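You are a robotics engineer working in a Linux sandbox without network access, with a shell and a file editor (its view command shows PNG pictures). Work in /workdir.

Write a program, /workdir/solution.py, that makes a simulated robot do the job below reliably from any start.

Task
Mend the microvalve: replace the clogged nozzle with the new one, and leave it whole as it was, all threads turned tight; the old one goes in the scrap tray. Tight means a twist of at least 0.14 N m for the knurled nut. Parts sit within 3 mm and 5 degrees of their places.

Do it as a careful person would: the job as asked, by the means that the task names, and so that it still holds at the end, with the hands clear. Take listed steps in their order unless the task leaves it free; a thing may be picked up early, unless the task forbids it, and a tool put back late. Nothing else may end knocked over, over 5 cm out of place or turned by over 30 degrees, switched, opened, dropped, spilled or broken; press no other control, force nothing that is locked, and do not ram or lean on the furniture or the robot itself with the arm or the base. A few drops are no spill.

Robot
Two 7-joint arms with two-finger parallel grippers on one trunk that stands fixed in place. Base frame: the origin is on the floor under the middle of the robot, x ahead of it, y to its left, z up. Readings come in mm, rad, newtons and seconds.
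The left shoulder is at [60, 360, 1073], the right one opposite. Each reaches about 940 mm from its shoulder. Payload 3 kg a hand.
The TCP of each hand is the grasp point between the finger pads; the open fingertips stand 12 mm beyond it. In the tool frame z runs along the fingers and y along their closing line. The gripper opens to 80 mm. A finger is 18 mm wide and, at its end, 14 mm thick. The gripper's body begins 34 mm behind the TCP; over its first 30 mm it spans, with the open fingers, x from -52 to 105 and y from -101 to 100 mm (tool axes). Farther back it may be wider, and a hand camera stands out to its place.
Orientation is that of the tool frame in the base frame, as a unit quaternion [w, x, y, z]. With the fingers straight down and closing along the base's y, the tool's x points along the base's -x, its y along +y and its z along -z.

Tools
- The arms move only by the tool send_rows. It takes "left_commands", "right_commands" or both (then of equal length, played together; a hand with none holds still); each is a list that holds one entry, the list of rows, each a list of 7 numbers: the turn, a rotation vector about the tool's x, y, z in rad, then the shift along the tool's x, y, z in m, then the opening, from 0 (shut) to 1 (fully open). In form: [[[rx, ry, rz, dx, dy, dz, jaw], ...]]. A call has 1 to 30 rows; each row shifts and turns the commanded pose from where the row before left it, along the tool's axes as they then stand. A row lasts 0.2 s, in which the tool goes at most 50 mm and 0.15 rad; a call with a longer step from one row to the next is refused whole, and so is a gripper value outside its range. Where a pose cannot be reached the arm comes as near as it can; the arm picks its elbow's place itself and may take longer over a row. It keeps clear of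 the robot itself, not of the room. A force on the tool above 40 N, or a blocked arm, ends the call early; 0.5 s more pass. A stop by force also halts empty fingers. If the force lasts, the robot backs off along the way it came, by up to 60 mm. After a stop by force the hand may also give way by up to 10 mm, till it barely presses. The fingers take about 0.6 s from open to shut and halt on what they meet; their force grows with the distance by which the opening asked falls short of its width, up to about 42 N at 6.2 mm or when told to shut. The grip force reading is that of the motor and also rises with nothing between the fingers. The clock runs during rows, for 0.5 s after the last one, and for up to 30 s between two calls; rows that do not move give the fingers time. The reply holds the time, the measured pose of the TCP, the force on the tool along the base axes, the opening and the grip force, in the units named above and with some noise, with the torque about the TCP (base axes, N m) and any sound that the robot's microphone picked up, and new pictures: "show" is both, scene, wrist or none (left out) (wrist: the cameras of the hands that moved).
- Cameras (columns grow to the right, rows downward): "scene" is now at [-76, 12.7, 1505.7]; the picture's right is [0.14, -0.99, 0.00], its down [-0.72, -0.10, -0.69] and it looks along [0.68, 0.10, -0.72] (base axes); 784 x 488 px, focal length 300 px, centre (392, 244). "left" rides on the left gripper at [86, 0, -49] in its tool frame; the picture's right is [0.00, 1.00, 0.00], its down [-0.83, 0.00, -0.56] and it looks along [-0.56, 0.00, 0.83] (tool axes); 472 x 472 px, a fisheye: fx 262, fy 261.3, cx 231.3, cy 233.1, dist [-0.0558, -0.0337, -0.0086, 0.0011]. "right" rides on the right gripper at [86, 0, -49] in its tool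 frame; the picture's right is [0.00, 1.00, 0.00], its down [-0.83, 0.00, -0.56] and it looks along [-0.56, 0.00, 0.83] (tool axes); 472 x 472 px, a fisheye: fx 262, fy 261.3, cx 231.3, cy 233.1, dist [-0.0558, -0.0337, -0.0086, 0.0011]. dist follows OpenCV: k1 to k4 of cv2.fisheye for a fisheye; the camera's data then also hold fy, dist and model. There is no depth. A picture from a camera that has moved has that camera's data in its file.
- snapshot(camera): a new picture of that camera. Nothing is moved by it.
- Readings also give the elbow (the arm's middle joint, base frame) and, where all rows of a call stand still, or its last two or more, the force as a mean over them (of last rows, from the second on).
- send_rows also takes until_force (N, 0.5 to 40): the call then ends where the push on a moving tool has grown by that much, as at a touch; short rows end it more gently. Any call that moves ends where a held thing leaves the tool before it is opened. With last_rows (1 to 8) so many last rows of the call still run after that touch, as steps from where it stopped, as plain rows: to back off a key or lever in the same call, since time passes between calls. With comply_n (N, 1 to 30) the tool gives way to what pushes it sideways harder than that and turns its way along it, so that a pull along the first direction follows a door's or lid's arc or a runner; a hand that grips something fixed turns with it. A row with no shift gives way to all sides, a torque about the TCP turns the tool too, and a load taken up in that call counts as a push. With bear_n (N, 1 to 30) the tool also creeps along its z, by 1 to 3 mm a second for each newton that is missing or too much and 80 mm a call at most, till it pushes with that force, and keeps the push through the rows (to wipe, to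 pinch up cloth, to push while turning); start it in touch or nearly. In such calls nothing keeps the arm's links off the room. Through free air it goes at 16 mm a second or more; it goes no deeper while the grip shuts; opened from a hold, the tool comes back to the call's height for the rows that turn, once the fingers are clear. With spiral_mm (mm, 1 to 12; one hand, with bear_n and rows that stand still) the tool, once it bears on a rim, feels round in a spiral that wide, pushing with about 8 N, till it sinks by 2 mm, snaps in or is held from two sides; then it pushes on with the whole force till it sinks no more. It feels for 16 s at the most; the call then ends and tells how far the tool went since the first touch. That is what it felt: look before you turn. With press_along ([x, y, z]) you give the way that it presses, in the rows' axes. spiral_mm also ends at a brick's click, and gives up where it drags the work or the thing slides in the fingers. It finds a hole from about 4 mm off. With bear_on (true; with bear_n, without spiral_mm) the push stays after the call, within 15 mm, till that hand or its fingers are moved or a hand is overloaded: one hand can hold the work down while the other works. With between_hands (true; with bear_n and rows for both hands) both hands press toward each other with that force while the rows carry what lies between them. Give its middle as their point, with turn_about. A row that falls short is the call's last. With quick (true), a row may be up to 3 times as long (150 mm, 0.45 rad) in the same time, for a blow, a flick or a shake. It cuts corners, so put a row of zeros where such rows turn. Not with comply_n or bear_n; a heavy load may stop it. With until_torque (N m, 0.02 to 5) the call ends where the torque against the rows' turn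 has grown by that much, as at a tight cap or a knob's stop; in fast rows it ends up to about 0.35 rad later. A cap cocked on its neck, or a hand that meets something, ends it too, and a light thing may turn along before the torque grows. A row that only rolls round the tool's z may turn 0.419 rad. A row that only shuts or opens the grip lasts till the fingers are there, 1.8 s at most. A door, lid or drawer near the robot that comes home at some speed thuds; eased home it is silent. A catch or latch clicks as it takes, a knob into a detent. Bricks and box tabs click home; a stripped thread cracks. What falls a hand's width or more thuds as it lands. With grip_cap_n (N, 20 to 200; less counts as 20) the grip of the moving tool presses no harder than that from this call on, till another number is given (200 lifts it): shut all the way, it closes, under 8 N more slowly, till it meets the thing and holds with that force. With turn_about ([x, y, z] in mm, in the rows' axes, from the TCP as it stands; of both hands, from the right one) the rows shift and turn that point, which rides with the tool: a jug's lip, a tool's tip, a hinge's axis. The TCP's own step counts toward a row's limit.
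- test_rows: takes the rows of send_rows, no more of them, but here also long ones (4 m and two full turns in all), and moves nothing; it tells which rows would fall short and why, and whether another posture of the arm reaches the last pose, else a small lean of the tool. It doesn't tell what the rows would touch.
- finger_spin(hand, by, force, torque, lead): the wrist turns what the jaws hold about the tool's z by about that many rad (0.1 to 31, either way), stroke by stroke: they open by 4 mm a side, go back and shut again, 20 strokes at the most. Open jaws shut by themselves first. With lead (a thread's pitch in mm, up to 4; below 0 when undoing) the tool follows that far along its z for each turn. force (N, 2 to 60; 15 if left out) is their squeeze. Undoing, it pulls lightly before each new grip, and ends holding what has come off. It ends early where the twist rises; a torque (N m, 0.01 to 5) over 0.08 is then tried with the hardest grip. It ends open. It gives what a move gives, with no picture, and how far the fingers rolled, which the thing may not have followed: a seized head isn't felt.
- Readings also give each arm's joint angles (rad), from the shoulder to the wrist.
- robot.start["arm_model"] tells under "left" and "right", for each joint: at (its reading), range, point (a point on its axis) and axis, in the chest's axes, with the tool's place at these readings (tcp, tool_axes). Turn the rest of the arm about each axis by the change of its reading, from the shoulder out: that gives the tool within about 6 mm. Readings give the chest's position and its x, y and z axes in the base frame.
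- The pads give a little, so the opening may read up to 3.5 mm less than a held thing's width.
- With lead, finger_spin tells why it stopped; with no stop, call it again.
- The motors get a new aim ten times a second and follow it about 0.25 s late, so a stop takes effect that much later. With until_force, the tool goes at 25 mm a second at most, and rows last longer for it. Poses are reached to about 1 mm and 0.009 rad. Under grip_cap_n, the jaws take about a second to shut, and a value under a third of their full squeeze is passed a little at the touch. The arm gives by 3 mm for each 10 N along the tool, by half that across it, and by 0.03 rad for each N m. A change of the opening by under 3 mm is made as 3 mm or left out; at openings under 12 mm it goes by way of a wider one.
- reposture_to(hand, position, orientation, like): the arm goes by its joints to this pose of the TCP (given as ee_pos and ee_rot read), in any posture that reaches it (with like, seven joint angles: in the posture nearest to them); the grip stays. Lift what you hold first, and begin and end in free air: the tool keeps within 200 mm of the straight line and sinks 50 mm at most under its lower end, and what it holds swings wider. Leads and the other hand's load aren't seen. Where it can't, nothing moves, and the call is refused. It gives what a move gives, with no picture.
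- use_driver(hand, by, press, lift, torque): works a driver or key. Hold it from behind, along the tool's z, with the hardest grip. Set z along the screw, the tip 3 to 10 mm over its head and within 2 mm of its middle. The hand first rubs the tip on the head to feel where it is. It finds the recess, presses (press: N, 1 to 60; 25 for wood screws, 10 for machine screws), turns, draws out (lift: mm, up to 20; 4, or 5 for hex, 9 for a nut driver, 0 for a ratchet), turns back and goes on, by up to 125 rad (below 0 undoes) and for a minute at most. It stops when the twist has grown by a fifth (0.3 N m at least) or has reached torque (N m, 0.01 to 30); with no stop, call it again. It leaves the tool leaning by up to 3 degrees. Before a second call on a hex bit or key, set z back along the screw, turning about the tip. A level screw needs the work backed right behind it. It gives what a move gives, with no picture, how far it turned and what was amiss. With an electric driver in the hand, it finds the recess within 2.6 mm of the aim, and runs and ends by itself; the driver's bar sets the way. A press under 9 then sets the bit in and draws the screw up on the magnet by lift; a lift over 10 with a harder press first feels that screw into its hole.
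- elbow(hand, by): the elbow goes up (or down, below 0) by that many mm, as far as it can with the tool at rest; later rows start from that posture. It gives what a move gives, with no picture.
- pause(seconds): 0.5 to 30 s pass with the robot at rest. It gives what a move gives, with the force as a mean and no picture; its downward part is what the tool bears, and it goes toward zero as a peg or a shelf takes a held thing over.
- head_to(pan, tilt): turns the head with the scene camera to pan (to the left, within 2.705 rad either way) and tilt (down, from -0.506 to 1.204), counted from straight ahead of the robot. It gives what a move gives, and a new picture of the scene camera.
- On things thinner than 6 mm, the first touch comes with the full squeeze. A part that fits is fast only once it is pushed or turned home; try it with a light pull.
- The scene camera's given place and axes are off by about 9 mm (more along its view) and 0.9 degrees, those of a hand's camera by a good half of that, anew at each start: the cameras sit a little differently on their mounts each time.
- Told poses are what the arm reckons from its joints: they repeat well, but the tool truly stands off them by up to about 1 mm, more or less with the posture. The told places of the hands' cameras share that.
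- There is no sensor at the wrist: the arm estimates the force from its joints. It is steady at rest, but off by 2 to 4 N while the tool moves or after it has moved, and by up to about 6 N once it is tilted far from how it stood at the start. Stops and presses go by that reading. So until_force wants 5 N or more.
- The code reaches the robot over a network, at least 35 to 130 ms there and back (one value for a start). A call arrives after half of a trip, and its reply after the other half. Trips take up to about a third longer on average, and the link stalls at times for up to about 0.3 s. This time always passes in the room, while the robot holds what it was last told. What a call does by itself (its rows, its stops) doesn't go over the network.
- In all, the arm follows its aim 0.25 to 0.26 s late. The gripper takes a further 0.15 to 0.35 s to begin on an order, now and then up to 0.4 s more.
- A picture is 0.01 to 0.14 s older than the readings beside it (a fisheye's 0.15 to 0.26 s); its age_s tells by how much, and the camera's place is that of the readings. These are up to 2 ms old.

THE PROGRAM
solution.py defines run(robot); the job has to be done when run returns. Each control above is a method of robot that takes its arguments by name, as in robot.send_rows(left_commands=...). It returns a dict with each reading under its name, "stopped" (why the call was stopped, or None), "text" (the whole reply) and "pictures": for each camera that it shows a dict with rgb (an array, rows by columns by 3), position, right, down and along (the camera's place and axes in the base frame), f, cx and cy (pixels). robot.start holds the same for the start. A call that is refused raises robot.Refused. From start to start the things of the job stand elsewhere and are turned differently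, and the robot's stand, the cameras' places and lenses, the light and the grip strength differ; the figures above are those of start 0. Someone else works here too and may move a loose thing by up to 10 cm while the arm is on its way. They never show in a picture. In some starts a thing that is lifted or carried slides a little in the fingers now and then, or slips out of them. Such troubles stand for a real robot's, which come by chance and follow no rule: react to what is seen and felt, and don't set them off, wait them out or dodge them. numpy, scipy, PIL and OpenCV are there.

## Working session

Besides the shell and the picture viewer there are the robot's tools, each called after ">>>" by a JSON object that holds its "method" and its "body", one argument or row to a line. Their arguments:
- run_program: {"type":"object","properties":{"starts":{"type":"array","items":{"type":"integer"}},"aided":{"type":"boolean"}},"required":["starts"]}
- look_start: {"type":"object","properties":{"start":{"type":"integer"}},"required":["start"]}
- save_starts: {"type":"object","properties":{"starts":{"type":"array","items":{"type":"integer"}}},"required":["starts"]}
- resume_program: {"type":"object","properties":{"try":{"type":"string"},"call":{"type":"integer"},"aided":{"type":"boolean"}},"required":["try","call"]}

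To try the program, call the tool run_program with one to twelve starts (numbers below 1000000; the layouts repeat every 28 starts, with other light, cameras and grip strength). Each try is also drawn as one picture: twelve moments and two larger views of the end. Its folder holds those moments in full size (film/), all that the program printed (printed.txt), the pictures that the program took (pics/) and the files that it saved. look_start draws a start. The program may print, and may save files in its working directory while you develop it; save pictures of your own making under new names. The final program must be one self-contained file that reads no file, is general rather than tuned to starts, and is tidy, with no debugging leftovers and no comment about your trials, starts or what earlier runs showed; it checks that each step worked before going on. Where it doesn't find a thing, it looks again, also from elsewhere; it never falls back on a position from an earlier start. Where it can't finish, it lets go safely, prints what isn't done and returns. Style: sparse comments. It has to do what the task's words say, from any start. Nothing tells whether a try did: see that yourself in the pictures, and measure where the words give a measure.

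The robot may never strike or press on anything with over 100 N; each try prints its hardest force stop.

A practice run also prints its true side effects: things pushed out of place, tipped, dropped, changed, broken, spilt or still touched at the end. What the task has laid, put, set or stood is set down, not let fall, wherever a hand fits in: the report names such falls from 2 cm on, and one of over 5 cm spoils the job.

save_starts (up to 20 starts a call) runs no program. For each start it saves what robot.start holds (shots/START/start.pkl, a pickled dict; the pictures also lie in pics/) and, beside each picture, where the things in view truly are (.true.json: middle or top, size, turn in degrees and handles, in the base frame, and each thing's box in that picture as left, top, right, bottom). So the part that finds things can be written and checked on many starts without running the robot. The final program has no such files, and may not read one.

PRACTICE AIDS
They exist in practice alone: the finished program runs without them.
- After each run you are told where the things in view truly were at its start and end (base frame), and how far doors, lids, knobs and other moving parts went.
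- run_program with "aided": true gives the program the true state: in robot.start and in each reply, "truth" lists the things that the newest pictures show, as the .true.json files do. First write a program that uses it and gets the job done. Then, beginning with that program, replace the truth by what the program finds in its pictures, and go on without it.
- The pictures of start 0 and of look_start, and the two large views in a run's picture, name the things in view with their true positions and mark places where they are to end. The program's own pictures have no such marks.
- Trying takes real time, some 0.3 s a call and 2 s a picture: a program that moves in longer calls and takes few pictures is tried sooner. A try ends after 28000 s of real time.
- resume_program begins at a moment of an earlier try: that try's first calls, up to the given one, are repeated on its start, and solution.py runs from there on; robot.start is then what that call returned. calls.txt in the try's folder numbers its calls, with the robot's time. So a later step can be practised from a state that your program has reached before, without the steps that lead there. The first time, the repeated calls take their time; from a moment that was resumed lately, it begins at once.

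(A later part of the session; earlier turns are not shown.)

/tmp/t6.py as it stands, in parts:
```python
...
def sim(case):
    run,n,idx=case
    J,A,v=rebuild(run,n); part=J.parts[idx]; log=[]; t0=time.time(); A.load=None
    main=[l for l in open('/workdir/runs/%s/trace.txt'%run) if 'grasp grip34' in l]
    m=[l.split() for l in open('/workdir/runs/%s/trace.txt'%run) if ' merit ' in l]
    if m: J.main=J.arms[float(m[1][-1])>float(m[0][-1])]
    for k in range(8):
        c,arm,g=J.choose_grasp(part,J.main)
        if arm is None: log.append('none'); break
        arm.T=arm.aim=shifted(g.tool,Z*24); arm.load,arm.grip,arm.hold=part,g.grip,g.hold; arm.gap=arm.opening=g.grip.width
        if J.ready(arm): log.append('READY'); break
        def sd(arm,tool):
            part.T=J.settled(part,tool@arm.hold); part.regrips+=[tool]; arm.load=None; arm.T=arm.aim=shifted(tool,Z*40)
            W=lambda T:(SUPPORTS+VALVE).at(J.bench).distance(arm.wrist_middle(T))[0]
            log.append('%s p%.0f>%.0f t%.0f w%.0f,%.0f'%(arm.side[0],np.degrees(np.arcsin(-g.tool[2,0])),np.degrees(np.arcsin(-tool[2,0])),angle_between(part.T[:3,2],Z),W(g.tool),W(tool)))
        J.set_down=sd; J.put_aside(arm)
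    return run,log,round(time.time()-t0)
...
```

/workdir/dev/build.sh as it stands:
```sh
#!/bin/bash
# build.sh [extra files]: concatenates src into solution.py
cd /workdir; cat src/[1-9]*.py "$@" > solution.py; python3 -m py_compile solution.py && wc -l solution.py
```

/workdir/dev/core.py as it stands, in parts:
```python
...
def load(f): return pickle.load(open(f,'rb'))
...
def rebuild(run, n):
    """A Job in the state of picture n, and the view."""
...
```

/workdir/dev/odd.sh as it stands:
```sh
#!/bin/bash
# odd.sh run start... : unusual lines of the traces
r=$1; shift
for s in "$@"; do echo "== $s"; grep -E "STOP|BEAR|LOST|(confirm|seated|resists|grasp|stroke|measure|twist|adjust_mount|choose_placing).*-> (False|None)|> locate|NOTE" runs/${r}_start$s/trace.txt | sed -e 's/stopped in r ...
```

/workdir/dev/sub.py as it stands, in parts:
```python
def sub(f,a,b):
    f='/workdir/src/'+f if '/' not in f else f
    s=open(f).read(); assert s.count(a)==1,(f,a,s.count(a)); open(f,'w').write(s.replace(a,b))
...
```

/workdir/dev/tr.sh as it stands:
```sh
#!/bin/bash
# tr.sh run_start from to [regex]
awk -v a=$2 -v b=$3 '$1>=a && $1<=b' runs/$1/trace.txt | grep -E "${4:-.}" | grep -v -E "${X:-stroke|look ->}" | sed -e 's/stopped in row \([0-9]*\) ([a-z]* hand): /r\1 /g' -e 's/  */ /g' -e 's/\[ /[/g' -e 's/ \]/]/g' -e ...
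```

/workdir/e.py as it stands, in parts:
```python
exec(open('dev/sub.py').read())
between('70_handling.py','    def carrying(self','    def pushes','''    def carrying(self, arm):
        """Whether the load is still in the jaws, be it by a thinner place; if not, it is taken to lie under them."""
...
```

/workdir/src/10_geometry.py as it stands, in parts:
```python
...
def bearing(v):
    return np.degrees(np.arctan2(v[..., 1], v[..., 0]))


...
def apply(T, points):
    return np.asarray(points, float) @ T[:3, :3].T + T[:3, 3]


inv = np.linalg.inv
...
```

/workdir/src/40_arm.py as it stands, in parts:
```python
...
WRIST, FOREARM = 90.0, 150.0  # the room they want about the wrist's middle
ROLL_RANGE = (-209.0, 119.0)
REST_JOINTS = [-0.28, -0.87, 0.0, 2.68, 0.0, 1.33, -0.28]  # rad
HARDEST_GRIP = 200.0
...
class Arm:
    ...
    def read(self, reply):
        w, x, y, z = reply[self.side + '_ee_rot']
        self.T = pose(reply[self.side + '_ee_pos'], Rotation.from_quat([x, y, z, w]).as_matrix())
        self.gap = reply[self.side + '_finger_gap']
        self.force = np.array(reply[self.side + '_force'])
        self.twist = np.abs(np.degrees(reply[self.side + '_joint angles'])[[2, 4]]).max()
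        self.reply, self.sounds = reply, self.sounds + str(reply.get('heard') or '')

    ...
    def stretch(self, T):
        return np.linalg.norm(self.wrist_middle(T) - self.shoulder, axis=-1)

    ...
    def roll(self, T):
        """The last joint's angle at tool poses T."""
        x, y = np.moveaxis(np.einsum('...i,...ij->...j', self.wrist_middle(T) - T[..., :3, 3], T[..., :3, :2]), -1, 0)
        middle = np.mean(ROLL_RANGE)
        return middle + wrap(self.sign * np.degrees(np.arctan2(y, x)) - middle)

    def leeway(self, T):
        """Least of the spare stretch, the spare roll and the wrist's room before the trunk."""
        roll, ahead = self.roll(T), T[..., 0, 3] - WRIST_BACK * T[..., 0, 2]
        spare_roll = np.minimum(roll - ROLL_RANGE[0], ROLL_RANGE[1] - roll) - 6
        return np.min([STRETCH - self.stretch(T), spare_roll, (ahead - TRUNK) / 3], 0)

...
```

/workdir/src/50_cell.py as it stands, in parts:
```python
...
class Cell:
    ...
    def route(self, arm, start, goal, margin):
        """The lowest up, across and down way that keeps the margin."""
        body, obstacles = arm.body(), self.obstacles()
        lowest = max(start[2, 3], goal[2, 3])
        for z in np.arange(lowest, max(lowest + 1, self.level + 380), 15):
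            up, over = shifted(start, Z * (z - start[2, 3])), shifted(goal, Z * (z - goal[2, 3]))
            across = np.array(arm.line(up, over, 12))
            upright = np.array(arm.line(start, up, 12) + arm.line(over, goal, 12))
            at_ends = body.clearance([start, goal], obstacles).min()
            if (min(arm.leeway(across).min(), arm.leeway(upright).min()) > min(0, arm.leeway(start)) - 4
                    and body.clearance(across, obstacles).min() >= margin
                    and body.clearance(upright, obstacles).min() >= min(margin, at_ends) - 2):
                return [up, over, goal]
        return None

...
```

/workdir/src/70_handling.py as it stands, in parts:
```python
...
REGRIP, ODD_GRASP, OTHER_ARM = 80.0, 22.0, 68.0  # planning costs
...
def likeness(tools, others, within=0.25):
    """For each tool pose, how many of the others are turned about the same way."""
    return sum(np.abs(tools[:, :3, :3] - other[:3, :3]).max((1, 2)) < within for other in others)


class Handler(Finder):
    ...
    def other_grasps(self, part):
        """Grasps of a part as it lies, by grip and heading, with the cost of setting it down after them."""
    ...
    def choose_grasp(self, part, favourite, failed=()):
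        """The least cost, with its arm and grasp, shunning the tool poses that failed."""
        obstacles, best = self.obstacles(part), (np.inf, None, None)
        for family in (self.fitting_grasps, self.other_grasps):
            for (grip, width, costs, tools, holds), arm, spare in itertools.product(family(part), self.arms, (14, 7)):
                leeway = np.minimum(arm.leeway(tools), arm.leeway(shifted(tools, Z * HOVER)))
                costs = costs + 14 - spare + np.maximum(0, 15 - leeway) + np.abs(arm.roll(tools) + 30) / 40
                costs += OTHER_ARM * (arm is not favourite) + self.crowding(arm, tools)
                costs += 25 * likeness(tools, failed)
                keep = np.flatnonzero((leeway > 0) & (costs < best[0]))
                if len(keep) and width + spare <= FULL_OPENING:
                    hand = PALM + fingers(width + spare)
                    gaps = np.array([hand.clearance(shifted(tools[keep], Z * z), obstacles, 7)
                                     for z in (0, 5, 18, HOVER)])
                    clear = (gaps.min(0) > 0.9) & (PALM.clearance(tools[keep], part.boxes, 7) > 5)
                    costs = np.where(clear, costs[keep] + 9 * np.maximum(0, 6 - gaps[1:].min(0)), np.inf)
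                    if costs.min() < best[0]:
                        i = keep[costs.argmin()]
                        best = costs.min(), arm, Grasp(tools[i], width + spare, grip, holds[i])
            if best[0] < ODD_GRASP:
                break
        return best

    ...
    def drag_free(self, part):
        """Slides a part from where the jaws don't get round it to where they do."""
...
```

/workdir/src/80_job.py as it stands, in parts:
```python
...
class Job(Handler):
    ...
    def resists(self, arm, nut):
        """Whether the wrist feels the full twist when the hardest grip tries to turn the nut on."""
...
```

View /workdir/runs/054_start559/film.png

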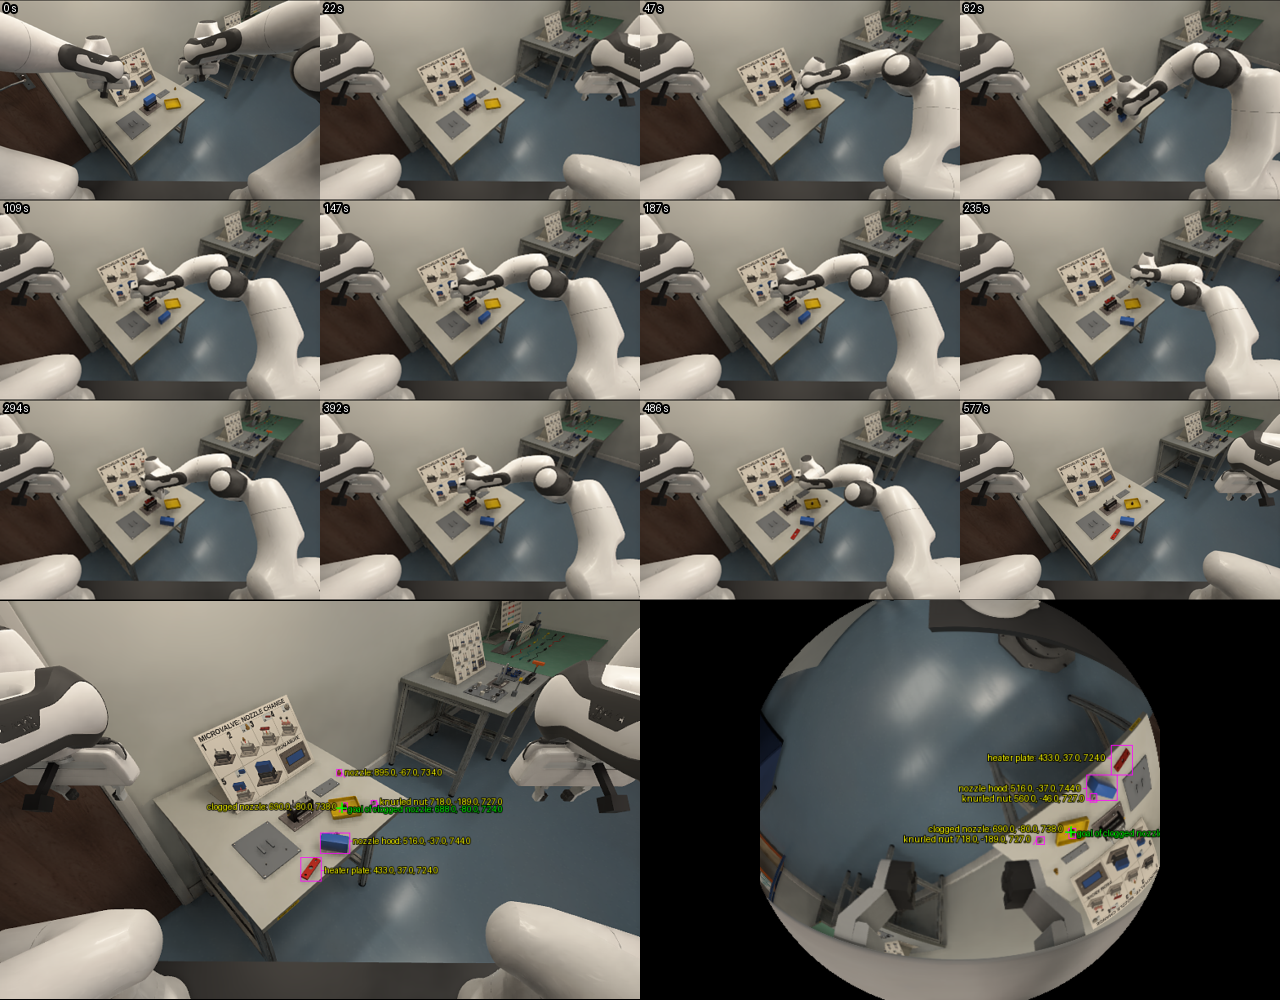

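```bash
cd /workdir; W=170 N=30 X="stroke|unreach|look ->" dev/tr.sh 054_start559 66 300; cat > /tmp/r1.py <<'E'
exec(open('/workdir/dev/core.py').read())
Arm.reaches=lambda s,st: True
J,A,v=rebuild('054_start559',35); part=J.new
print(part.middle, np.linalg.norm(part.middle-A.shoulder))
rows=[]
for grip,width,costs,tools,holds in J.other_grasps(part):
    s=A.stretch(tools); i=s.argmin(); rows.append((s[i].round(1),grip.width,bearing(-tools[i,:3,0]).round(),np.degrees(np.arcsin(-tools[i,2,0])).round(),A.roll(tools[i]).round(),holds[i,:3,3].round(1),costs[i].round()))
for r in sorted(rows,key=lambda r:r[0])[:8]: print(r)
E
python3 /tmp/r1.py
```

```text
 66 adjust_mount -> True mount [-2.1 3.9 2.3] [-0.37, 0.19, -0.19] hood [659.4 79.8 801.6] err[-0.6 -0.2 -0.4] dyaw0 tt0
 66 measure_leaflet (v3,v4) -> True ['<[35. 276.8 124.1] y4 t30@94>'] [[260.7 30. 160.]]
 66 measure scrap tray (v3,v4) [132.5 -92.5 8.8] -> (0.6,<[134. -92.2 11.] y-33 t0@147>) m0.64 err[1.8 0. -0.4] dyaw0 tt0
 66 > take_off hood
 73 feel <[-0. 0. 93.] h180 p-0> 7 -> False <[0. 0.2 92.7] h-180 p0> j35 gap45.6 
 76 grasp grip34 -> True <[0. 0. 92.9] h-180 p0> j35 gap33.5 
 78 HEARD pop
 78 > put_aside R
 78 choose_grasp -> (1.8,R,<[-10. -150. 34.] h180 p0> open48 grip34 hold[0. 0. 11.]) 
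 78 > set_down R <[-10. -150. 34.1] h180 p-0>
 85 feel <[-10. -150. 26.1] h180 p-0> 6 -> True <[-10.1 -149.5 35.2] h180 p-0> j41 gap33.8 r10 the force on the t 
 88 confirm hood v9 -> True <[-10.7 -149.7 23.] y0 t0@-67> err[-0.5 -0.1 -1.4] dyaw0 tt0
 88 > unscrew nut
 96 feel <[-30. 0. 100.5] h180 p-0> 7 -> False <[-30.3 0.2 100.7] h180 p0> j34 gap30.8 
 198 feel <[-29.9 -0.1 111.8] h-128 p-0> 7 -> False <[-30.1 -0.4 111.7] h-128 p-0> j44 gap19.7 
 199 > put_aside R
 199 choose_grasp -> (0.0,R,<[230. -150. 15.5] h90 p0> open34 grip20 hold[0. 0. 8.5]) 
 199 > set_down R <[230. -150. 15.5] h-150 p-0>
 201 HEARD thud
 201 TEXT r4 the held thing left the tool; the commanded pose is now the measured one
 201 STOP <[30.2 -35.1 142.1] h-133 p-0> j44 gap0.0 r4 the held thing left thud
 202 > locate nut
 209 measure nut (v10,v11) [-58.8 -25.5 18.2] -> (0,None) m0.00
 216 measure nut (v10,v11,v12) [-58.8 -25.5 18.2] -> (0.2,<[-64.7 -27.4 18.2] y-3 t90@-3>) m0.18 err[-86.9 46.9 -74.1] dyaw-3 tt0
 221 measure nut (v10,v11,v12,v13) [-58.8 -25.5 18.2] -> (0.2,<[-64.7 -27.4 18.2] y-3 t90@-3>) m0.15 err[-86.9 46.9 -74.1] dyaw-3 tt0
 235 measure nut (v15,v16) [264. -0.9 10.2] -> (0,None) m0.00
 239 measure nut (v15,v16,v17) [264. -0.9 10.2] -> (0.0,<[260.4 5.6 9.8] y-103 t50@-103>) m0.03 err[288.4 -53.4 2.4] dyaw3 tt0
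 249 measure nut (v18,v19) [-106.9 31.5 9.8] -> (0,None) m0.00
 254 measure nut (v18,v19,v20) [-106.9 31.5 9.8] -> (0.1,<[-109.9 43.7 15.8] y89 t50@89>) m0.13 err[52. 234.1 8.4] dyaw15 tt0
 259 confirm hood v21 -> False <[-10.7 -149.7 23.] y0 t0@-67> err[30.5 17.9 -1.4] dyaw-4 tt0
[895.01 -66.42 734.1 ] 947.570228743306
(np.float64(718.8), 11.5, np.float64(-164.0), np.float64(-40.0), np.float64(-174.0), array([-7. ,  0. , 10.7]), np.float64(63.0))
(np.float64(719.4), 17, np.float64(-164.0), np.float64(-45.0), np.float64(-173.0), array([ 1.2, -0. ,  3.1]), np.float64(60.0))
(np.float64(719.4), 17, np.float64(-149.0), np.float64(-50.0), np.float64(-212.0), array([ 0.6, -0. ,  3.4]), np.float64(63.0))
(np.float64(719.5), 17, np.float64(-179.0), np.float64(-50.0), np.float64(-136.0), array([ 0.6, -0. ,  3.4]), np.float64(63.0))
(np.float64(719.8), 11.5, np.float64(-149.0), np.float64(-40.0), np.float64(-202.0), array([-7. ,  0. , 10.7]), np.float64(63.0))
(np.float64(721.3), 11.5, np.float64(-179.0), np.float64(-40.0), np.float64(-148.0), array([-7. ,  0. , 10.7]), np.float64(63.0))
(np.float64(721.7), 17, np.float64(-134.0), np.float64(-50.0), np.float64(122.0), array([ 0.6, -0. ,  3.4]), np.float64(63.0))
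(np.float64(725.1), 17, np.float64(166.0), np.float64(-50.0), np.float64(-114.0), array([ 0.6, -0. ,  3.4]), np.float64(63.0))
```

```bash
cd /workdir; python3 dev/mkresume.py 054_start559 34 'globals().update(STRETCH=722.0); job.new.lost=True; job.lay_in(job.new); job.clear_hands()'; grep -E " 46[4-9]\.[0-9] s" runs/054_start559/calls.txt
```

```text
2018 solution.py
216 465.7 s send_rows
217 465.8 s snapshot
218 468.1 s test_rows
```

>>> {"method": "resume_program", "body": {
  "try": "054_start559",
  "call": 217,
  "aided": true
}}

```text
start 559: the program ran to its end; ended at 550 s after 52 calls; force stops 0; side effects: none; picture: runs/055_start559/film.png
truly, at the start (base frame, mm): nozzle middle [863.0, -112.0, 734.0], turned 50.0 degrees; nozzle hood middle [660.0, 80.0, 802.0], turned -45.0 degrees; scrap top [688.0, -80.0, 724.0], turned 102.0 degrees; scrap tray middle [688.0, -80.0, 731.0], turned 102.0 degrees; leaflet middle [881.0, 245.0, 853.0], turned -41.0 degrees
truly, at the end (base frame, mm): nozzle middle [660.0, 80.0, 800.0], turned 135.0 degrees; heater plate middle [433.0, 37.0, 724.0], turned -30.0 degrees; nozzle hood middle [516.0, -37.0, 744.0], turned -101.0 degrees; knurled nut middle [560.0, -46.0, 727.0], turned 89.0 degrees; knurled nut middle [718.0, -189.0, 727.0], turned 130.0 degrees; clogged nozzle middle [690.0, -80.0, 738.0], turned -60.0 degrees; scrap top [688.0, -80.0, 724.0], turned 102.0 degrees
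```

```bash
cd /workdir; W=200 N=30 X="stroke" dev/tr.sh 055_start559 460 560
```

```text
 467 > put_on new nozzle
 467 > locate new nozzle
 472 look -> v1 <[219.7 -8.8 89.1] h-166 p0>
 477 look -> v2 <[266.2 43.1 69.6] h75 p30>
 477 measure new nozzle (v1,v2) [271.1 60.3 11.6] -> (1.0,<[270.3 61.9 14.5] y-15 t0@-15>) m0.95 err[0. 0.6 0.1] dyaw1 tt0
 477 choose_grasp -> (76.3,R,<[268.8 59.3 15.8] h-120 p-45> open33 grip17 hold[1.2 -0. 3.1]) 
 484 confirm new nozzle v3 -> True <[270.4 60.3 14.5] y-15 t0@-15> err[-1.1 -0.6 0.1] dyaw0 tt0
 492 feel <[268.9 57.7 15.8] h-120 p-45> 7 -> False <[269.3 57.3 16.1] h-120 p-45> j37 gap31.3 
 495 grasp grip17 -> True <[269.2 57.4 16.1] h-120 p-45> j37 gap16.2 
 496 > put_aside R
 496 choose_grasp -> (0.7,R,<[270. -90. 14.5] h60 p-0> open31 grip17 hold[0. 0. 0.]) 
 496 > set_down R <[268.6 -92.4 18.1] h-120 p-35>
 503 TEXT r12 Fl changed by as much as was asked; the commanded pose now lies on the row's line, as far along as the tool got
 503 feel <[268.6 -92.4 10.1] h-120 p-35> 6 -> True <[268. -92.4 18.2] h-120 p-35> j60 gap16.2 r12 the force on the t 
 506 > locate new nozzle
 509 look -> v4 <[262.5 -101.9 73.5] h-120 p-0>
 514 look -> v5 <[260.4 -80.4 69.7] h135 p0>
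 514 measure new nozzle (v4,v5) [269.7 -89.6 11.6] -> (1.0,<[268.5 -91.6 14.5] y32 t0@32>) m0.97 err[-0.2 -0.2 0.1] dyaw1 tt0
 514 choose_grasp -> (0.7,R,<[268.5 -91.6 14.5] h62 p0> open31 grip17 hold[0. 0. 0.]) 
 518 confirm new nozzle v6 -> True <[268.6 -91.3 14.5] y32 t0@32> err[0. -0.1 0.1] dyaw0 tt0
 525 feel <[268.6 -91.3 14.5] h62 p0> 7 -> False <[268.9 -91.1 14.9] h62 p-0> j3 gap31.1 
 528 grasp grip17 -> True <[268.8 -91.1 14.9] h62 p-0> j3 gap16.2 
 534 check_hold R -> None v7 hold [0.4 0. 0.1] tilt -0.5 err[0.4 -0. -0.1] dyaw0 tt0
 534 > insert R
 537 feel <[-0.4 0.1 77.6] h150 p1> 6 -> True <[-0.2 0.6 81.2] h150 p0> j20 gap16.2 r6 the force on the to 
 540 confirm new nozzle v8 -> True <[-0.2 0.3 80.5] y-0 t0@0> err[-0.6 0.2 0.1] dyaw0 tt0
 540 seated new nozzle -> True 
 540 > clear_hands
 542 > withdraw L
 543 > withdraw R
```

```bash
cd /workdir; python3 - <<'E'
exec(open('dev/sub.py').read())
sub('70_handling.py', """                costs += 25 * likeness(tools, failed)
                keep = np.flatnonzero((leeway > 0) & (costs < best[0]))
""", """                costs += 25 * likeness(tools, failed) + 3 * REGRIP * (leeway < 0)
                keep = np.flatnonzero((leeway > -SLACK) & (costs < best[0]))
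""")
sub('70_handling.py', """            if arm is None:
                self.drag_free(part)
""", """            if arm is None or len(shunned) > 4:
                self.drag_free(part)
""")
sub('50_cell.py', "> min(0, arm.leeway(start)) - 4\n", "> min(0, arm.leeway(start)) - SLACK\n")
sub('40_arm.py', "ROLL_RANGE = (-209.0, 119.0)\n", "ROLL_RANGE, SLACK = (-209.0, 119.0), 5.0\n")
E
grep -n "SLACK" src/*.py;  python3 dev/mkresume.py 054_start559 34 'job.new.lost=True; job.lay_in(job.new); job.clear_hands()'; python3 /tmp/t6.py src
```

```text
src/40_arm.py:7:ROLL_RANGE, SLACK = (-209.0, 119.0), 5.0
src/50_cell.py:80:            if (min(arm.leeway(across).min(), arm.leeway(upright).min()) > min(0, arm.leeway(start)) - SLACK
src/70_handling.py:91:                keep = np.flatnonzero((leeway > -SLACK) & (costs < best[0]))
2018 solution.py
052_start537 ['r p25>-65 t90 w229,200', 'r p-50>30 t0 w205,186', 'READY'] 9
050_start533 ['r p25>-50 t0 w174,159', 'READY'] 2
050_start534 ['r p-5>-5 t90 w133,230', 'r p-45>30 t0 w218,161', 'READY'] 14
050_start535 ['l p5>5 t0 w125,131', 'READY'] 2
050_start536 ['r p15>-10 t0 w204,214', 'READY'] 2
050_start539 ['r p20>20 t0 w182,181', 'READY'] 2
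050_start541 ['r p30>25 t0 w113,170', 'READY'] 2
050_start543 ['r p-0>-0 t0 w159,231', 'READY'] 5
053_start551 ['r p-10>-5 t0 w108,216', 'READY'] 3
053_start552 ['r p-0>-0 t90 w166,210', 'r p25>-55 t0 w176,198', 'READY'] 15
053_start553 ['l p5>-0 t90 w207,213', 'l p10>-60 t0 w221,146', 'READY'] 11
053_start554 ['READY'] 1
053_start555 ['l p-0>-0 t0 w172,222', 'READY'] 2
```

>>> {"method": "resume_program", "body": {
  "try": "054_start559",
  "call": 217,
  "aided": true
}}

```text
start 559: the program ran to its end; ended at 542 s after 51 calls; force stops 0; side effects: none; picture: runs/056_start559/film.png
truly, at the start (base frame, mm): nozzle middle [863.0, -112.0, 734.0], turned 50.0 degrees; nozzle hood middle [660.0, 80.0, 802.0], turned -45.0 degrees; scrap top [688.0, -80.0, 724.0], turned 102.0 degrees; scrap tray middle [688.0, -80.0, 731.0], turned 102.0 degrees; leaflet middle [881.0, 245.0, 853.0], turned -41.0 degrees
truly, at the end (base frame, mm): nozzle middle [660.0, 80.0, 800.0], turned 135.0 degrees; heater plate middle [433.0, 37.0, 724.0], turned -30.0 degrees; nozzle hood middle [516.0, -37.0, 744.0], turned -101.0 degrees; knurled nut middle [560.0, -46.0, 727.0], turned 89.0 degrees; knurled nut middle [718.0, -189.0, 727.0], turned 130.0 degrees; clogged nozzle middle [690.0, -80.0, 738.0], turned -60.0 degrees; scrap top [688.0, -80.0, 724.0], turned 102.0 degrees
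```

```bash
cd /workdir; W=150 N=14 dev/odd.sh 054 557 562 577 580 581 | grep -v "untwist\|unreach"; for s in 556 557 558 561 562 565 571 577 580 581 583; do echo $s $(grep -c "resists.*True" runs/054_start$s/trace.txt) $(grep -h "HEARD" runs/054_start$s/trace.txt | awk '{print $3}' | tr '\n' ' ') $(grep touch_top runs/054_start$s/trace.txt | tail -3 | awk '{print $NF}') $(grep -c blocked runs/054_start$s/trace.txt); done
```

```text
== 557
 388 > locate new nozzle
 833 confirm clogged nozzle v29 -> False <[153.8 -88.6 18.5] y-17 t0@68> err[24.6 18.1 0.3] dyaw-3 truetilt0
 837 confirm clogged nozzle v30 -> False <[153.8 -88.6 18.5] y-17 t0@68> err[24.6 18.1 0.3] dyaw-3 truetilt0
 837 > locate scrap tray
 854 > locate clogged nozzle
== 562
 62 > locate new nozzle
 442 > locate new nozzle
 476 > locate new nozzle
 719 > locate nut
== 577
 368 > locate new nozzle
 751 confirm hood v25 -> False <[ -30.9 -129.6 23. ] y0 t0@45> err[36.2 9.4 5.9] dyaw10 truetilt90
 751 > locate hood
 800 > locate hood
 852 > locate hood
== 580
 374 > locate new nozzle
 418 > locate new nozzle
 460 > locate new nozzle
 698 STOP <[ -3.6 -58.6 130.7] h173 p-0> j26 gap0.0 f[ 0.5 0.3 -2.7] r6 the held thing left thud
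 699 > locate nut
 749 > locate nut
 812 > locate nut
== 581
 442 > locate hood
 505 > locate clogged nozzle
 571 > locate clogged nozzle
 579 > locate new nozzle
 642 > locate new nozzle
 676 > locate new nozzle
 1119 > locate hood
556 2 pop snap 818.7 819.2 826.1 0
557 2 pop snap 818.4 818.5 826.0 0
558 2 pop snap 818.6 818.8 825.9 0
561 2 pop snap 819.3 819.6 826.8 0
562 2 pop snap 819.0 819.2 826.2 0
565 2 pop snap 818.7 819.1 826.0 0
571 2 pop snap 818.7 818.8 825.7 0
577 2 pop snap 818.8 768.0 826.1 0
580 2 pop thud snap 818.7 819.1 826.0 0
581 2 pop snap 818.5 818.7 825.8 0
583 2 pop snap 818.5 818.6 825.8 0
```

```bash
cd /workdir; cat > /tmp/h.py <<'E'
exec(open('/workdir/dev/core.py').read())
run,name=sys.argv[1],sys.argv[2]
last=None
for f in sorted(glob.glob('/workdir/runs/%s/v*.pkl'%run)):
    d=load(f)
    if d['bench'] is None: continue
    for t in d['truth']:
        if t['name']==name and 'centre' in t:
            s=(tuple(apply(inv(d['bench']),t['centre']).round()),t['tilt'],round(t['yaw']))
            print(f[-8:-4],*map(int,s[0]),*s[1:],end=' | ')
E
python3 /tmp/h.py 054_start577 "nozzle hood"; echo; W=150 N=60 X="stroke|unreach|resists|grasp" dev/tr.sh 054_start577 50 760 "confirm|set_down|put_on|take_off|unscrew|look|untwist"
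```

```text
v003 -1 9 78 0 -90 | v004 -1 9 78 0 -90 | v005 -1 9 78 0 -90 | v006 -1 9 78 0 -90 | v007 -30 -130 24 0 -90 | v008 -30 -130 24 0 -90 | v009 -30 -130 24 0 -90 | v010 -30 -130 24 0 -90 | v011 -30 -130 24 0 -90 | v012 -30 -130 24 0 -90 | v013 -30 -130 24 0 -90 | v014 -30 -130 24 0 -90 | v015 -30 -130 24 0 -90 | v016 -30 -130 24 0 -90 | v017 -30 -130 24 0 -90 | v018 -30 -130 24 0 -90 | v019 -30 -130 24 0 -90 | v020 -30 -130 24 0 -90 | v021 -30 -130 24 0 -90 | v022 -30 -130 24 0 -90 | v023 -30 -130 24 0 -90 | v024 -30 -130 24 0 -90 | v025 -21 -166 17 90 -100 | v026 -21 -166 17 90 -100 | v027 -21 -166 17 90 -100 | v028 -21 -166 17 90 -100 | v029 -21 -166 17 90 -100 | v030 -21 -166 17 90 -100 | v031 30 -130 45 90 -180 | v032 30 -130 45 90 -180 | v033 30 -130 45 90 -180 | v034 30 -130 45 90 -180 | v035 30 -130 45 90 -180 | v036 -13 -130 24 0 -90 | v037 -13 -130 24 0 -90 | v038 -13 -130 24 0 -90 | v039 1 0 142 0 -90 | v040 1 0 82 0 -90 | 
 50 > take_off hood
 64 > set_down L <[-29.9 -130. 34.9] h-0 p-0>
 74 confirm hood v7 -> True <[-30.9 -129.6 23.] y0 t0@45> err[0.2 0.4 -1.1] dyaw0 tt0
 74 > unscrew nut
 187 > set_down L <[270. -10. 15.5] h30 p-0>
 198 confirm nut v8 -> True <[269.6 -11.6 7.] y30 t0@-30> err[-1.7 -0. -0.1] dyaw21 tt0
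 198 > unscrew nut
 310 > set_down L <[270. 50. 15.5] h45 p-0>
 321 confirm nut v9 -> True <[270.2 50.5 7.] y45 t0@-139> err[0.3 0.4 -0.1] dyaw28 tt0
 321 > take_off heater plate
 334 > set_down L <[270. -170. 13.7] h-30 p-0>
 345 confirm heater plate v10 -> True <[269.6 -170.4 4.5] y-30 t0@-6> err[-0.5 -0.1 0.4] dyaw-0 tt0
 345 > take_off clogged nozzle
 360 confirm scrap tray v11 -> True <[186.7 -87.4 11.] y22 t0@-158> err[0.5 -0.2 -0.1] dyaw-0 tt0
 360 > set_down L <[186.6 -87.5 18.1] h15 p-0>
 368 confirm clogged nozzle v12 -> True <[186.6 -87.4 18.5] y-15 t0@-38> err[0.4 -0. 0.4] dyaw0 tt0
 368 > put_on new nozzle
 371 look -> v13 <[59.6 -81.2 70.6] h-15 p-0>
 375 look -> v14 <[46.2 -62.4 70.3] h90 p0>
 377 confirm new nozzle v15 -> True <[47.9 -75.2 14.5] y-126 t0@-126> err[0.6 0.7 0.4] dyaw-0 tt0
 396 confirm new nozzle v17 -> True <[1.1 -0.1 80.5] y-0 t0@0> err[-0.3 -0.6 0.4] dyaw-0 tt0
 396 > put_on heater plate
 400 confirm heater plate v18 -> True <[269.4 -170.2 4.5] y-30 t0@-6> err[-0.4 0.1 0.4] dyaw-0 tt0
 418 confirm heater plate v20 -> True <[0.7 -0.5 80.5] y-0 t0@0> err[-0.7 -0.2 0.4] dyaw-0 tt0
 418 > put_on nut
 422 confirm nut v21 -> True <[269.4 50.2 7.] y45 t0@-139> err[0.1 1.1 -0.1] dyaw28 tt0
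 581 > put_on nut
 586 confirm nut v23 -> True <[270.1 -10.3 7.] y30 t0@-30> err[-0.5 -0.5 -0.1] dyaw21 tt0
 748 > put_on hood
 751 confirm hood v25 -> False <[-30.9 -129.6 23.] y0 t0@45> err[36.2 9.4 5.9] dyaw10 tt90
 754 look -> v26 <[-56.1 -129.7 140.4] h-0 p-0>
 759 look -> v27 <[-15. -143.4 135.8] h-120 p0>
```

```bash
cd /workdir; dev/build.sh dev/trace.py dev/drops.py
```

```text
2030 solution.py
```

>>> {"method": "run_program", "body": {
  "starts": [588,591,593,594,596,598,600,602,605,607,610,613],
  "aided": true
}}

```text
start 588: the program ran to its end; ended at 1063 s after 493 calls; force stops 0; side effects: none; picture: runs/057_start588/film.png
truly, at the start (base frame, mm): nozzle middle [753.0, 30.0, 734.0], turned -81.0 degrees; nozzle hood middle [624.0, 186.0, 802.0], turned -45.0 degrees; scrap top [639.0, 12.0, 724.0], turned 57.0 degrees; scrap tray middle [639.0, 12.0, 731.0], turned 57.0 degrees; leaflet middle [837.0, 326.0, 853.0], turned -47.0 degrees
truly, at the end (base frame, mm): nozzle hood middle [624.0, 186.0, 802.0], turned -45.0 degrees; clogged nozzle middle [639.0, 12.0, 738.0], turned -60.0 degrees; scrap top [639.0, 12.0, 724.0], turned 57.0 degrees

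start 591: the program ran to its end; ended at 1134 s after 554 calls; force stops 0; side effects: none; picture: runs/057_start591/film.png
truly, at the start (base frame, mm): nozzle middle [812.0, 137.0, 734.0], turned -149.0 degrees; nozzle hood middle [660.0, 151.0, 802.0], turned -45.0 degrees; scrap top [644.0, -12.0, 724.0], turned 12.0 degrees; scrap tray middle [644.0, -12.0, 731.0], turned 12.0 degrees; leaflet middle [800.0, 370.0, 853.0], turned -55.0 degrees
truly, at the end (base frame, mm): nozzle hood middle [660.0, 151.0, 802.0], turned -45.0 degrees; clogged nozzle middle [644.0, -13.0, 738.0], turned -73.0 degrees; scrap top [644.0, -14.0, 724.0], turned 13.0 degrees

start 593: the program ran to its end; ended at 1068 s after 479 calls; force stops 0; side effects: none; picture: runs/057_start593/film.png
truly, at the start (base frame, mm): nozzle middle [574.0, -402.0, 734.0], turned -37.0 degrees; nozzle hood middle [473.0, -310.0, 802.0], turned -90.0 degrees; scrap top [355.0, -475.0, 724.0], turned 20.0 degrees; scrap tray middle [355.0, -475.0, 731.0], turned 20.0 degrees; leaflet middle [756.0, -403.0, 853.0], turned -107.0 degrees
truly, at the end (base frame, mm): nozzle middle [473.0, -309.0, 800.0], turned 30.0 degrees; nozzle hood middle [473.0, -310.0, 802.0], turned -90.0 degrees; clogged nozzle middle [357.0, -477.0, 732.0], turned -90.0 degrees; scrap top [355.0, -475.0, 724.0], turned 20.0 degrees; scrap tray middle [355.0, -475.0, 731.0], turned 20.0 degrees

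start 594: the program ran to its end; ended at 884 s after 371 calls; force stops 0; side effects: none; picture: runs/057_start594/film.png
truly, at the start (base frame, mm): nozzle middle [797.0, -152.0, 734.0], turned -69.0 degrees; nozzle hood middle [660.0, 80.0, 802.0], turned -45.0 degrees; scrap top [662.0, -81.0, 724.0], turned -110.0 degrees; scrap tray middle [662.0, -81.0, 731.0], turned -110.0 degrees
truly, at the end (base frame, mm): nozzle middle [660.0, 80.0, 800.0], turned 15.0 degrees; nozzle hood middle [660.0, 80.0, 802.0], turned -45.0 degrees; clogged nozzle middle [664.0, -82.0, 738.0], turned -60.0 degrees; scrap top [662.0, -81.0, 724.0], turned -110.0 degrees

start 596: the program ran to its end; ended at 615 s after 864 calls; force stops 0; side effects: none; picture: runs/057_start596/film.png
truly, at the start (base frame, mm): nozzle middle [480.0, -137.0, 734.0], turned -73.0 degrees; nozzle hood middle [523.0, 140.0, 802.0], turned -90.0 degrees; scrap top [388.0, -61.0, 724.0], turned 168.0 degrees; leaflet middle [775.0, 112.0, 853.0], turned -96.0 degrees; scrap tray middle [388.0, -61.0, 731.0], turned 168.0 degrees
truly, at the end (base frame, mm): nozzle middle [408.0, 47.0, 734.0], turned -150.0 degrees; heater plate middle [450.0, 229.0, 728.0], turned -157.0 degrees; nozzle hood middle [547.0, 55.0, 748.0], turned 5.0 degrees; knurled nut middle [531.0, 235.0, 728.0], turned 135.0 degrees; knurled nut middle [449.0, 130.0, 727.0], turned -56.0 degrees; clogged nozzle middle [388.0, -61.0, 738.0], turned -120.0 degrees; scrap top [388.0, -61.0, 724.0], turned 168.0 degrees; scrap tray middle [388.0, -61.0, 731.0], turned 168.0 degrees; leaflet middle [775.0, 112.0, 853.0], turned -96.0 degrees
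FAIL seat the new nozzle Trouble('the hood was not found')
FAIL snap the hood on Trouble('the hood was not found')

start 598: the program ran to its end; ended at 1271 s after 575 calls; force stops 0; side effects: none; picture: runs/057_start598/film.png
truly, at the start (base frame, mm): nozzle middle [765.0, 91.0, 734.0], turned -83.0 degrees; nozzle hood middle [660.0, 80.0, 802.0], turned -45.0 degrees; scrap top [672.0, -97.0, 724.0], turned -34.0 degrees; leaflet middle [811.0, 313.0, 853.0], turned -52.0 degrees; scrap tray middle [672.0, -97.0, 731.0], turned -34.0 degrees
truly, at the end (base frame, mm): nozzle hood middle [660.0, 80.0, 802.0], turned -45.0 degrees; clogged nozzle middle [670.0, -99.0, 732.0], turned 45.0 degrees; scrap top [672.0, -97.0, 724.0], turned -34.0 degrees

start 600: the program ran to its end; ended at 1282 s after 598 calls; force stops 1, the hardest at 40 N; side effects: none; picture: runs/057_start600/film.png
truly, at the start (base frame, mm): nozzle middle [679.0, 234.0, 734.0], turned 129.0 degrees; nozzle hood middle [624.0, 186.0, 802.0], turned -45.0 degrees; scrap top [598.0, 16.0, 724.0], turned 177.0 degrees; scrap tray middle [598.0, 16.0, 731.0], turned 177.0 degrees
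truly, at the end (base frame, mm): nozzle hood middle [624.0, 186.0, 802.0], turned -45.0 degrees; clogged nozzle middle [599.0, 15.0, 738.0], turned -60.0 degrees; scrap top [598.0, 16.0, 724.0], turned 177.0 degrees

start 602: the program ran to its end; ended at 1199 s after 554 calls; force stops 0; side effects: none; picture: runs/057_start602/film.png
truly, at the start (base frame, mm): nozzle middle [599.0, 233.0, 740.0], turned -77.0 degrees; nozzle hood middle [695.0, 115.0, 802.0], turned -45.0 degrees; scrap top [657.0, -78.0, 724.0], turned -53.0 degrees; scrap tray middle [657.0, -78.0, 731.0], turned -53.0 degrees; leaflet middle [803.0, 335.0, 853.0], turned -53.0 degrees
truly, at the end (base frame, mm): nozzle hood middle [695.0, 115.0, 802.0], turned -45.0 degrees; clogged nozzle middle [658.0, -79.0, 738.0], turned -60.0 degrees; scrap top [657.0, -78.0, 724.0], turned -53.0 degrees

start 605: the program ran to its end; ended at 1047 s after 487 calls; force stops 0; side effects: none; picture: runs/057_start605/film.png
truly, at the start (base frame, mm): nozzle middle [397.0, 42.0, 734.0], turned 84.0 degrees; nozzle hood middle [473.0, 90.0, 802.0], turned -90.0 degrees; scrap top [385.0, -96.0, 724.0], turned -68.0 degrees; scrap tray middle [385.0, -96.0, 731.0], turned -68.0 degrees; leaflet middle [725.0, -14.0, 853.0], turned -102.0 degrees
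truly, at the end (base frame, mm): nozzle hood middle [473.0, 90.0, 802.0], turned -90.0 degrees; clogged nozzle middle [385.0, -96.0, 738.0], turned 165.0 degrees; scrap top [385.0, -96.0, 724.0], turned -68.0 degrees

start 607: the program ran to its end; ended at 1172 s after 519 calls; force stops 0; side effects: none; picture: runs/057_start607/film.png
truly, at the start (base frame, mm): nozzle middle [740.0, 71.0, 734.0], turned 55.0 degrees; nozzle hood middle [660.0, 9.0, 802.0], turned -45.0 degrees; scrap top [691.0, -154.0, 724.0], turned 110.0 degrees; scrap tray middle [691.0, -154.0, 731.0], turned 110.0 degrees; leaflet middle [893.0, 127.0, 853.0], turned -50.0 degrees
truly, at the end (base frame, mm): nozzle middle [660.0, 10.0, 800.0], turned 76.0 degrees; nozzle hood middle [660.0, 9.0, 802.0], turned -45.0 degrees; clogged nozzle middle [692.0, -154.0, 738.0], turned -59.0 degrees; scrap top [691.0, -154.0, 724.0], turned 110.0 degrees
truly, parts that move: door lever turns from 0 (shut) to 40 (open) degrees: -0 at the start, -0 to -0 on the way, -0 at the end

start 610: the program ran to its end; ended at 1135 s after 503 calls; force stops 0; side effects: none; picture: runs/057_start610/film.png
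truly, at the start (base frame, mm): nozzle middle [608.0, -39.0, 734.0], turned 6.0 degrees; nozzle hood middle [523.0, 40.0, 802.0], turned -90.0 degrees; scrap top [435.0, -155.0, 724.0], turned -124.0 degrees; scrap tray middle [435.0, -155.0, 731.0], turned -124.0 degrees; leaflet middle [769.0, -2.0, 853.0], turned -91.0 degrees
truly, at the end (base frame, mm): nozzle middle [523.0, 41.0, 800.0], turned 90.0 degrees; nozzle hood middle [523.0, 40.0, 802.0], turned -90.0 degrees; clogged nozzle middle [436.0, -156.0, 738.0], turned -105.0 degrees; scrap top [435.0, -155.0, 724.0], turned -124.0 degrees

start 613: the program ran to its end; ended at 1299 s after 577 calls; force stops 0; side effects: none; picture: runs/057_start613/film.png
truly, at the start (base frame, mm): nozzle middle [558.0, -23.0, 734.0], turned -75.0 degrees; nozzle hood middle [589.0, 80.0, 802.0], turned -45.0 degrees; scrap top [634.0, -91.0, 724.0], turned 41.0 degrees; leaflet middle [780.0, 230.0, 853.0], turned -36.0 degrees; scrap tray middle [634.0, -91.0, 731.0], turned 41.0 degrees
truly, at the end (base frame, mm): nozzle middle [589.0, 80.0, 800.0], turned -46.0 degrees; heater plate middle [589.0, 81.0, 800.0], turned 134.0 degrees; nozzle hood middle [589.0, 80.0, 802.0], turned -45.0 degrees; clogged nozzle middle [636.0, -93.0, 732.0], turned -120.0 degrees; scrap top [634.0, -91.0, 724.0], turned 41.0 degrees
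```

```bash
cd /workdir; W=190 N=60 X="stroke|unreach|look ->|feel" dev/tr.sh 057_start596 50 620 "DROP|hood|FAIL|calibrate|withdraw|adjust"; grep -c unreach runs/057_start596/trace.txt; grep -B6 -A3 "STOP.*force on" runs/057_start600/trace.txt | cut -c1-200 | sed 's/  */ /g' | head -30
```

```text
 62 NOTE DROP hood <[119.6 -10.7 135.7] h86 p10>
 67 > locate hood
 74 measure hood (v7,v8) [86.9 26.4 19.2] -> (0.8,<[86.3 24.2 28.6] y95 t19@6>) m0.84 err[-0. -1.5 0.9] dyaw-0 tt159
 200 NOTE DROP nut <[-53.4 43.2 114.] h-70 p22>
 340 NOTE DROP nut <[10.5 -64. 76.1] h-36 p1>
 345 > withdraw L
 396 NOTE DROP heater plate <[-93.4 -88.1 121.3] h-78 p-22>
 401 > withdraw L
 473 NOTE DROP new nozzle <[3.3 -102.6 134.4] h-103 p-20>
 550 > withdraw L
 552 > withdraw L
 554 > locate hood
 554 > withdraw L
 557 > withdraw L
 564 > withdraw L
 565 > withdraw L
 568 > withdraw L
 571 > withdraw L
 574 > withdraw L
 576 > withdraw L
 579 NOTE FAIL seat the new nozzle the hood was not found
 582 > withdraw L
 584 > withdraw R
 584 > snap_on_hood
 584 > put_on hood
 584 > locate hood
 584 > withdraw L
 585 > withdraw L
 593 > withdraw L
 594 > withdraw L
 597 > withdraw L
 600 > withdraw L
 602 > withdraw L
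 605 > withdraw L
 608 NOTE FAIL snap the hood on the hood was not found
 611 > withdraw L
 612 > withdraw R
 614 > withdraw L
 615 > withdraw R
561
```

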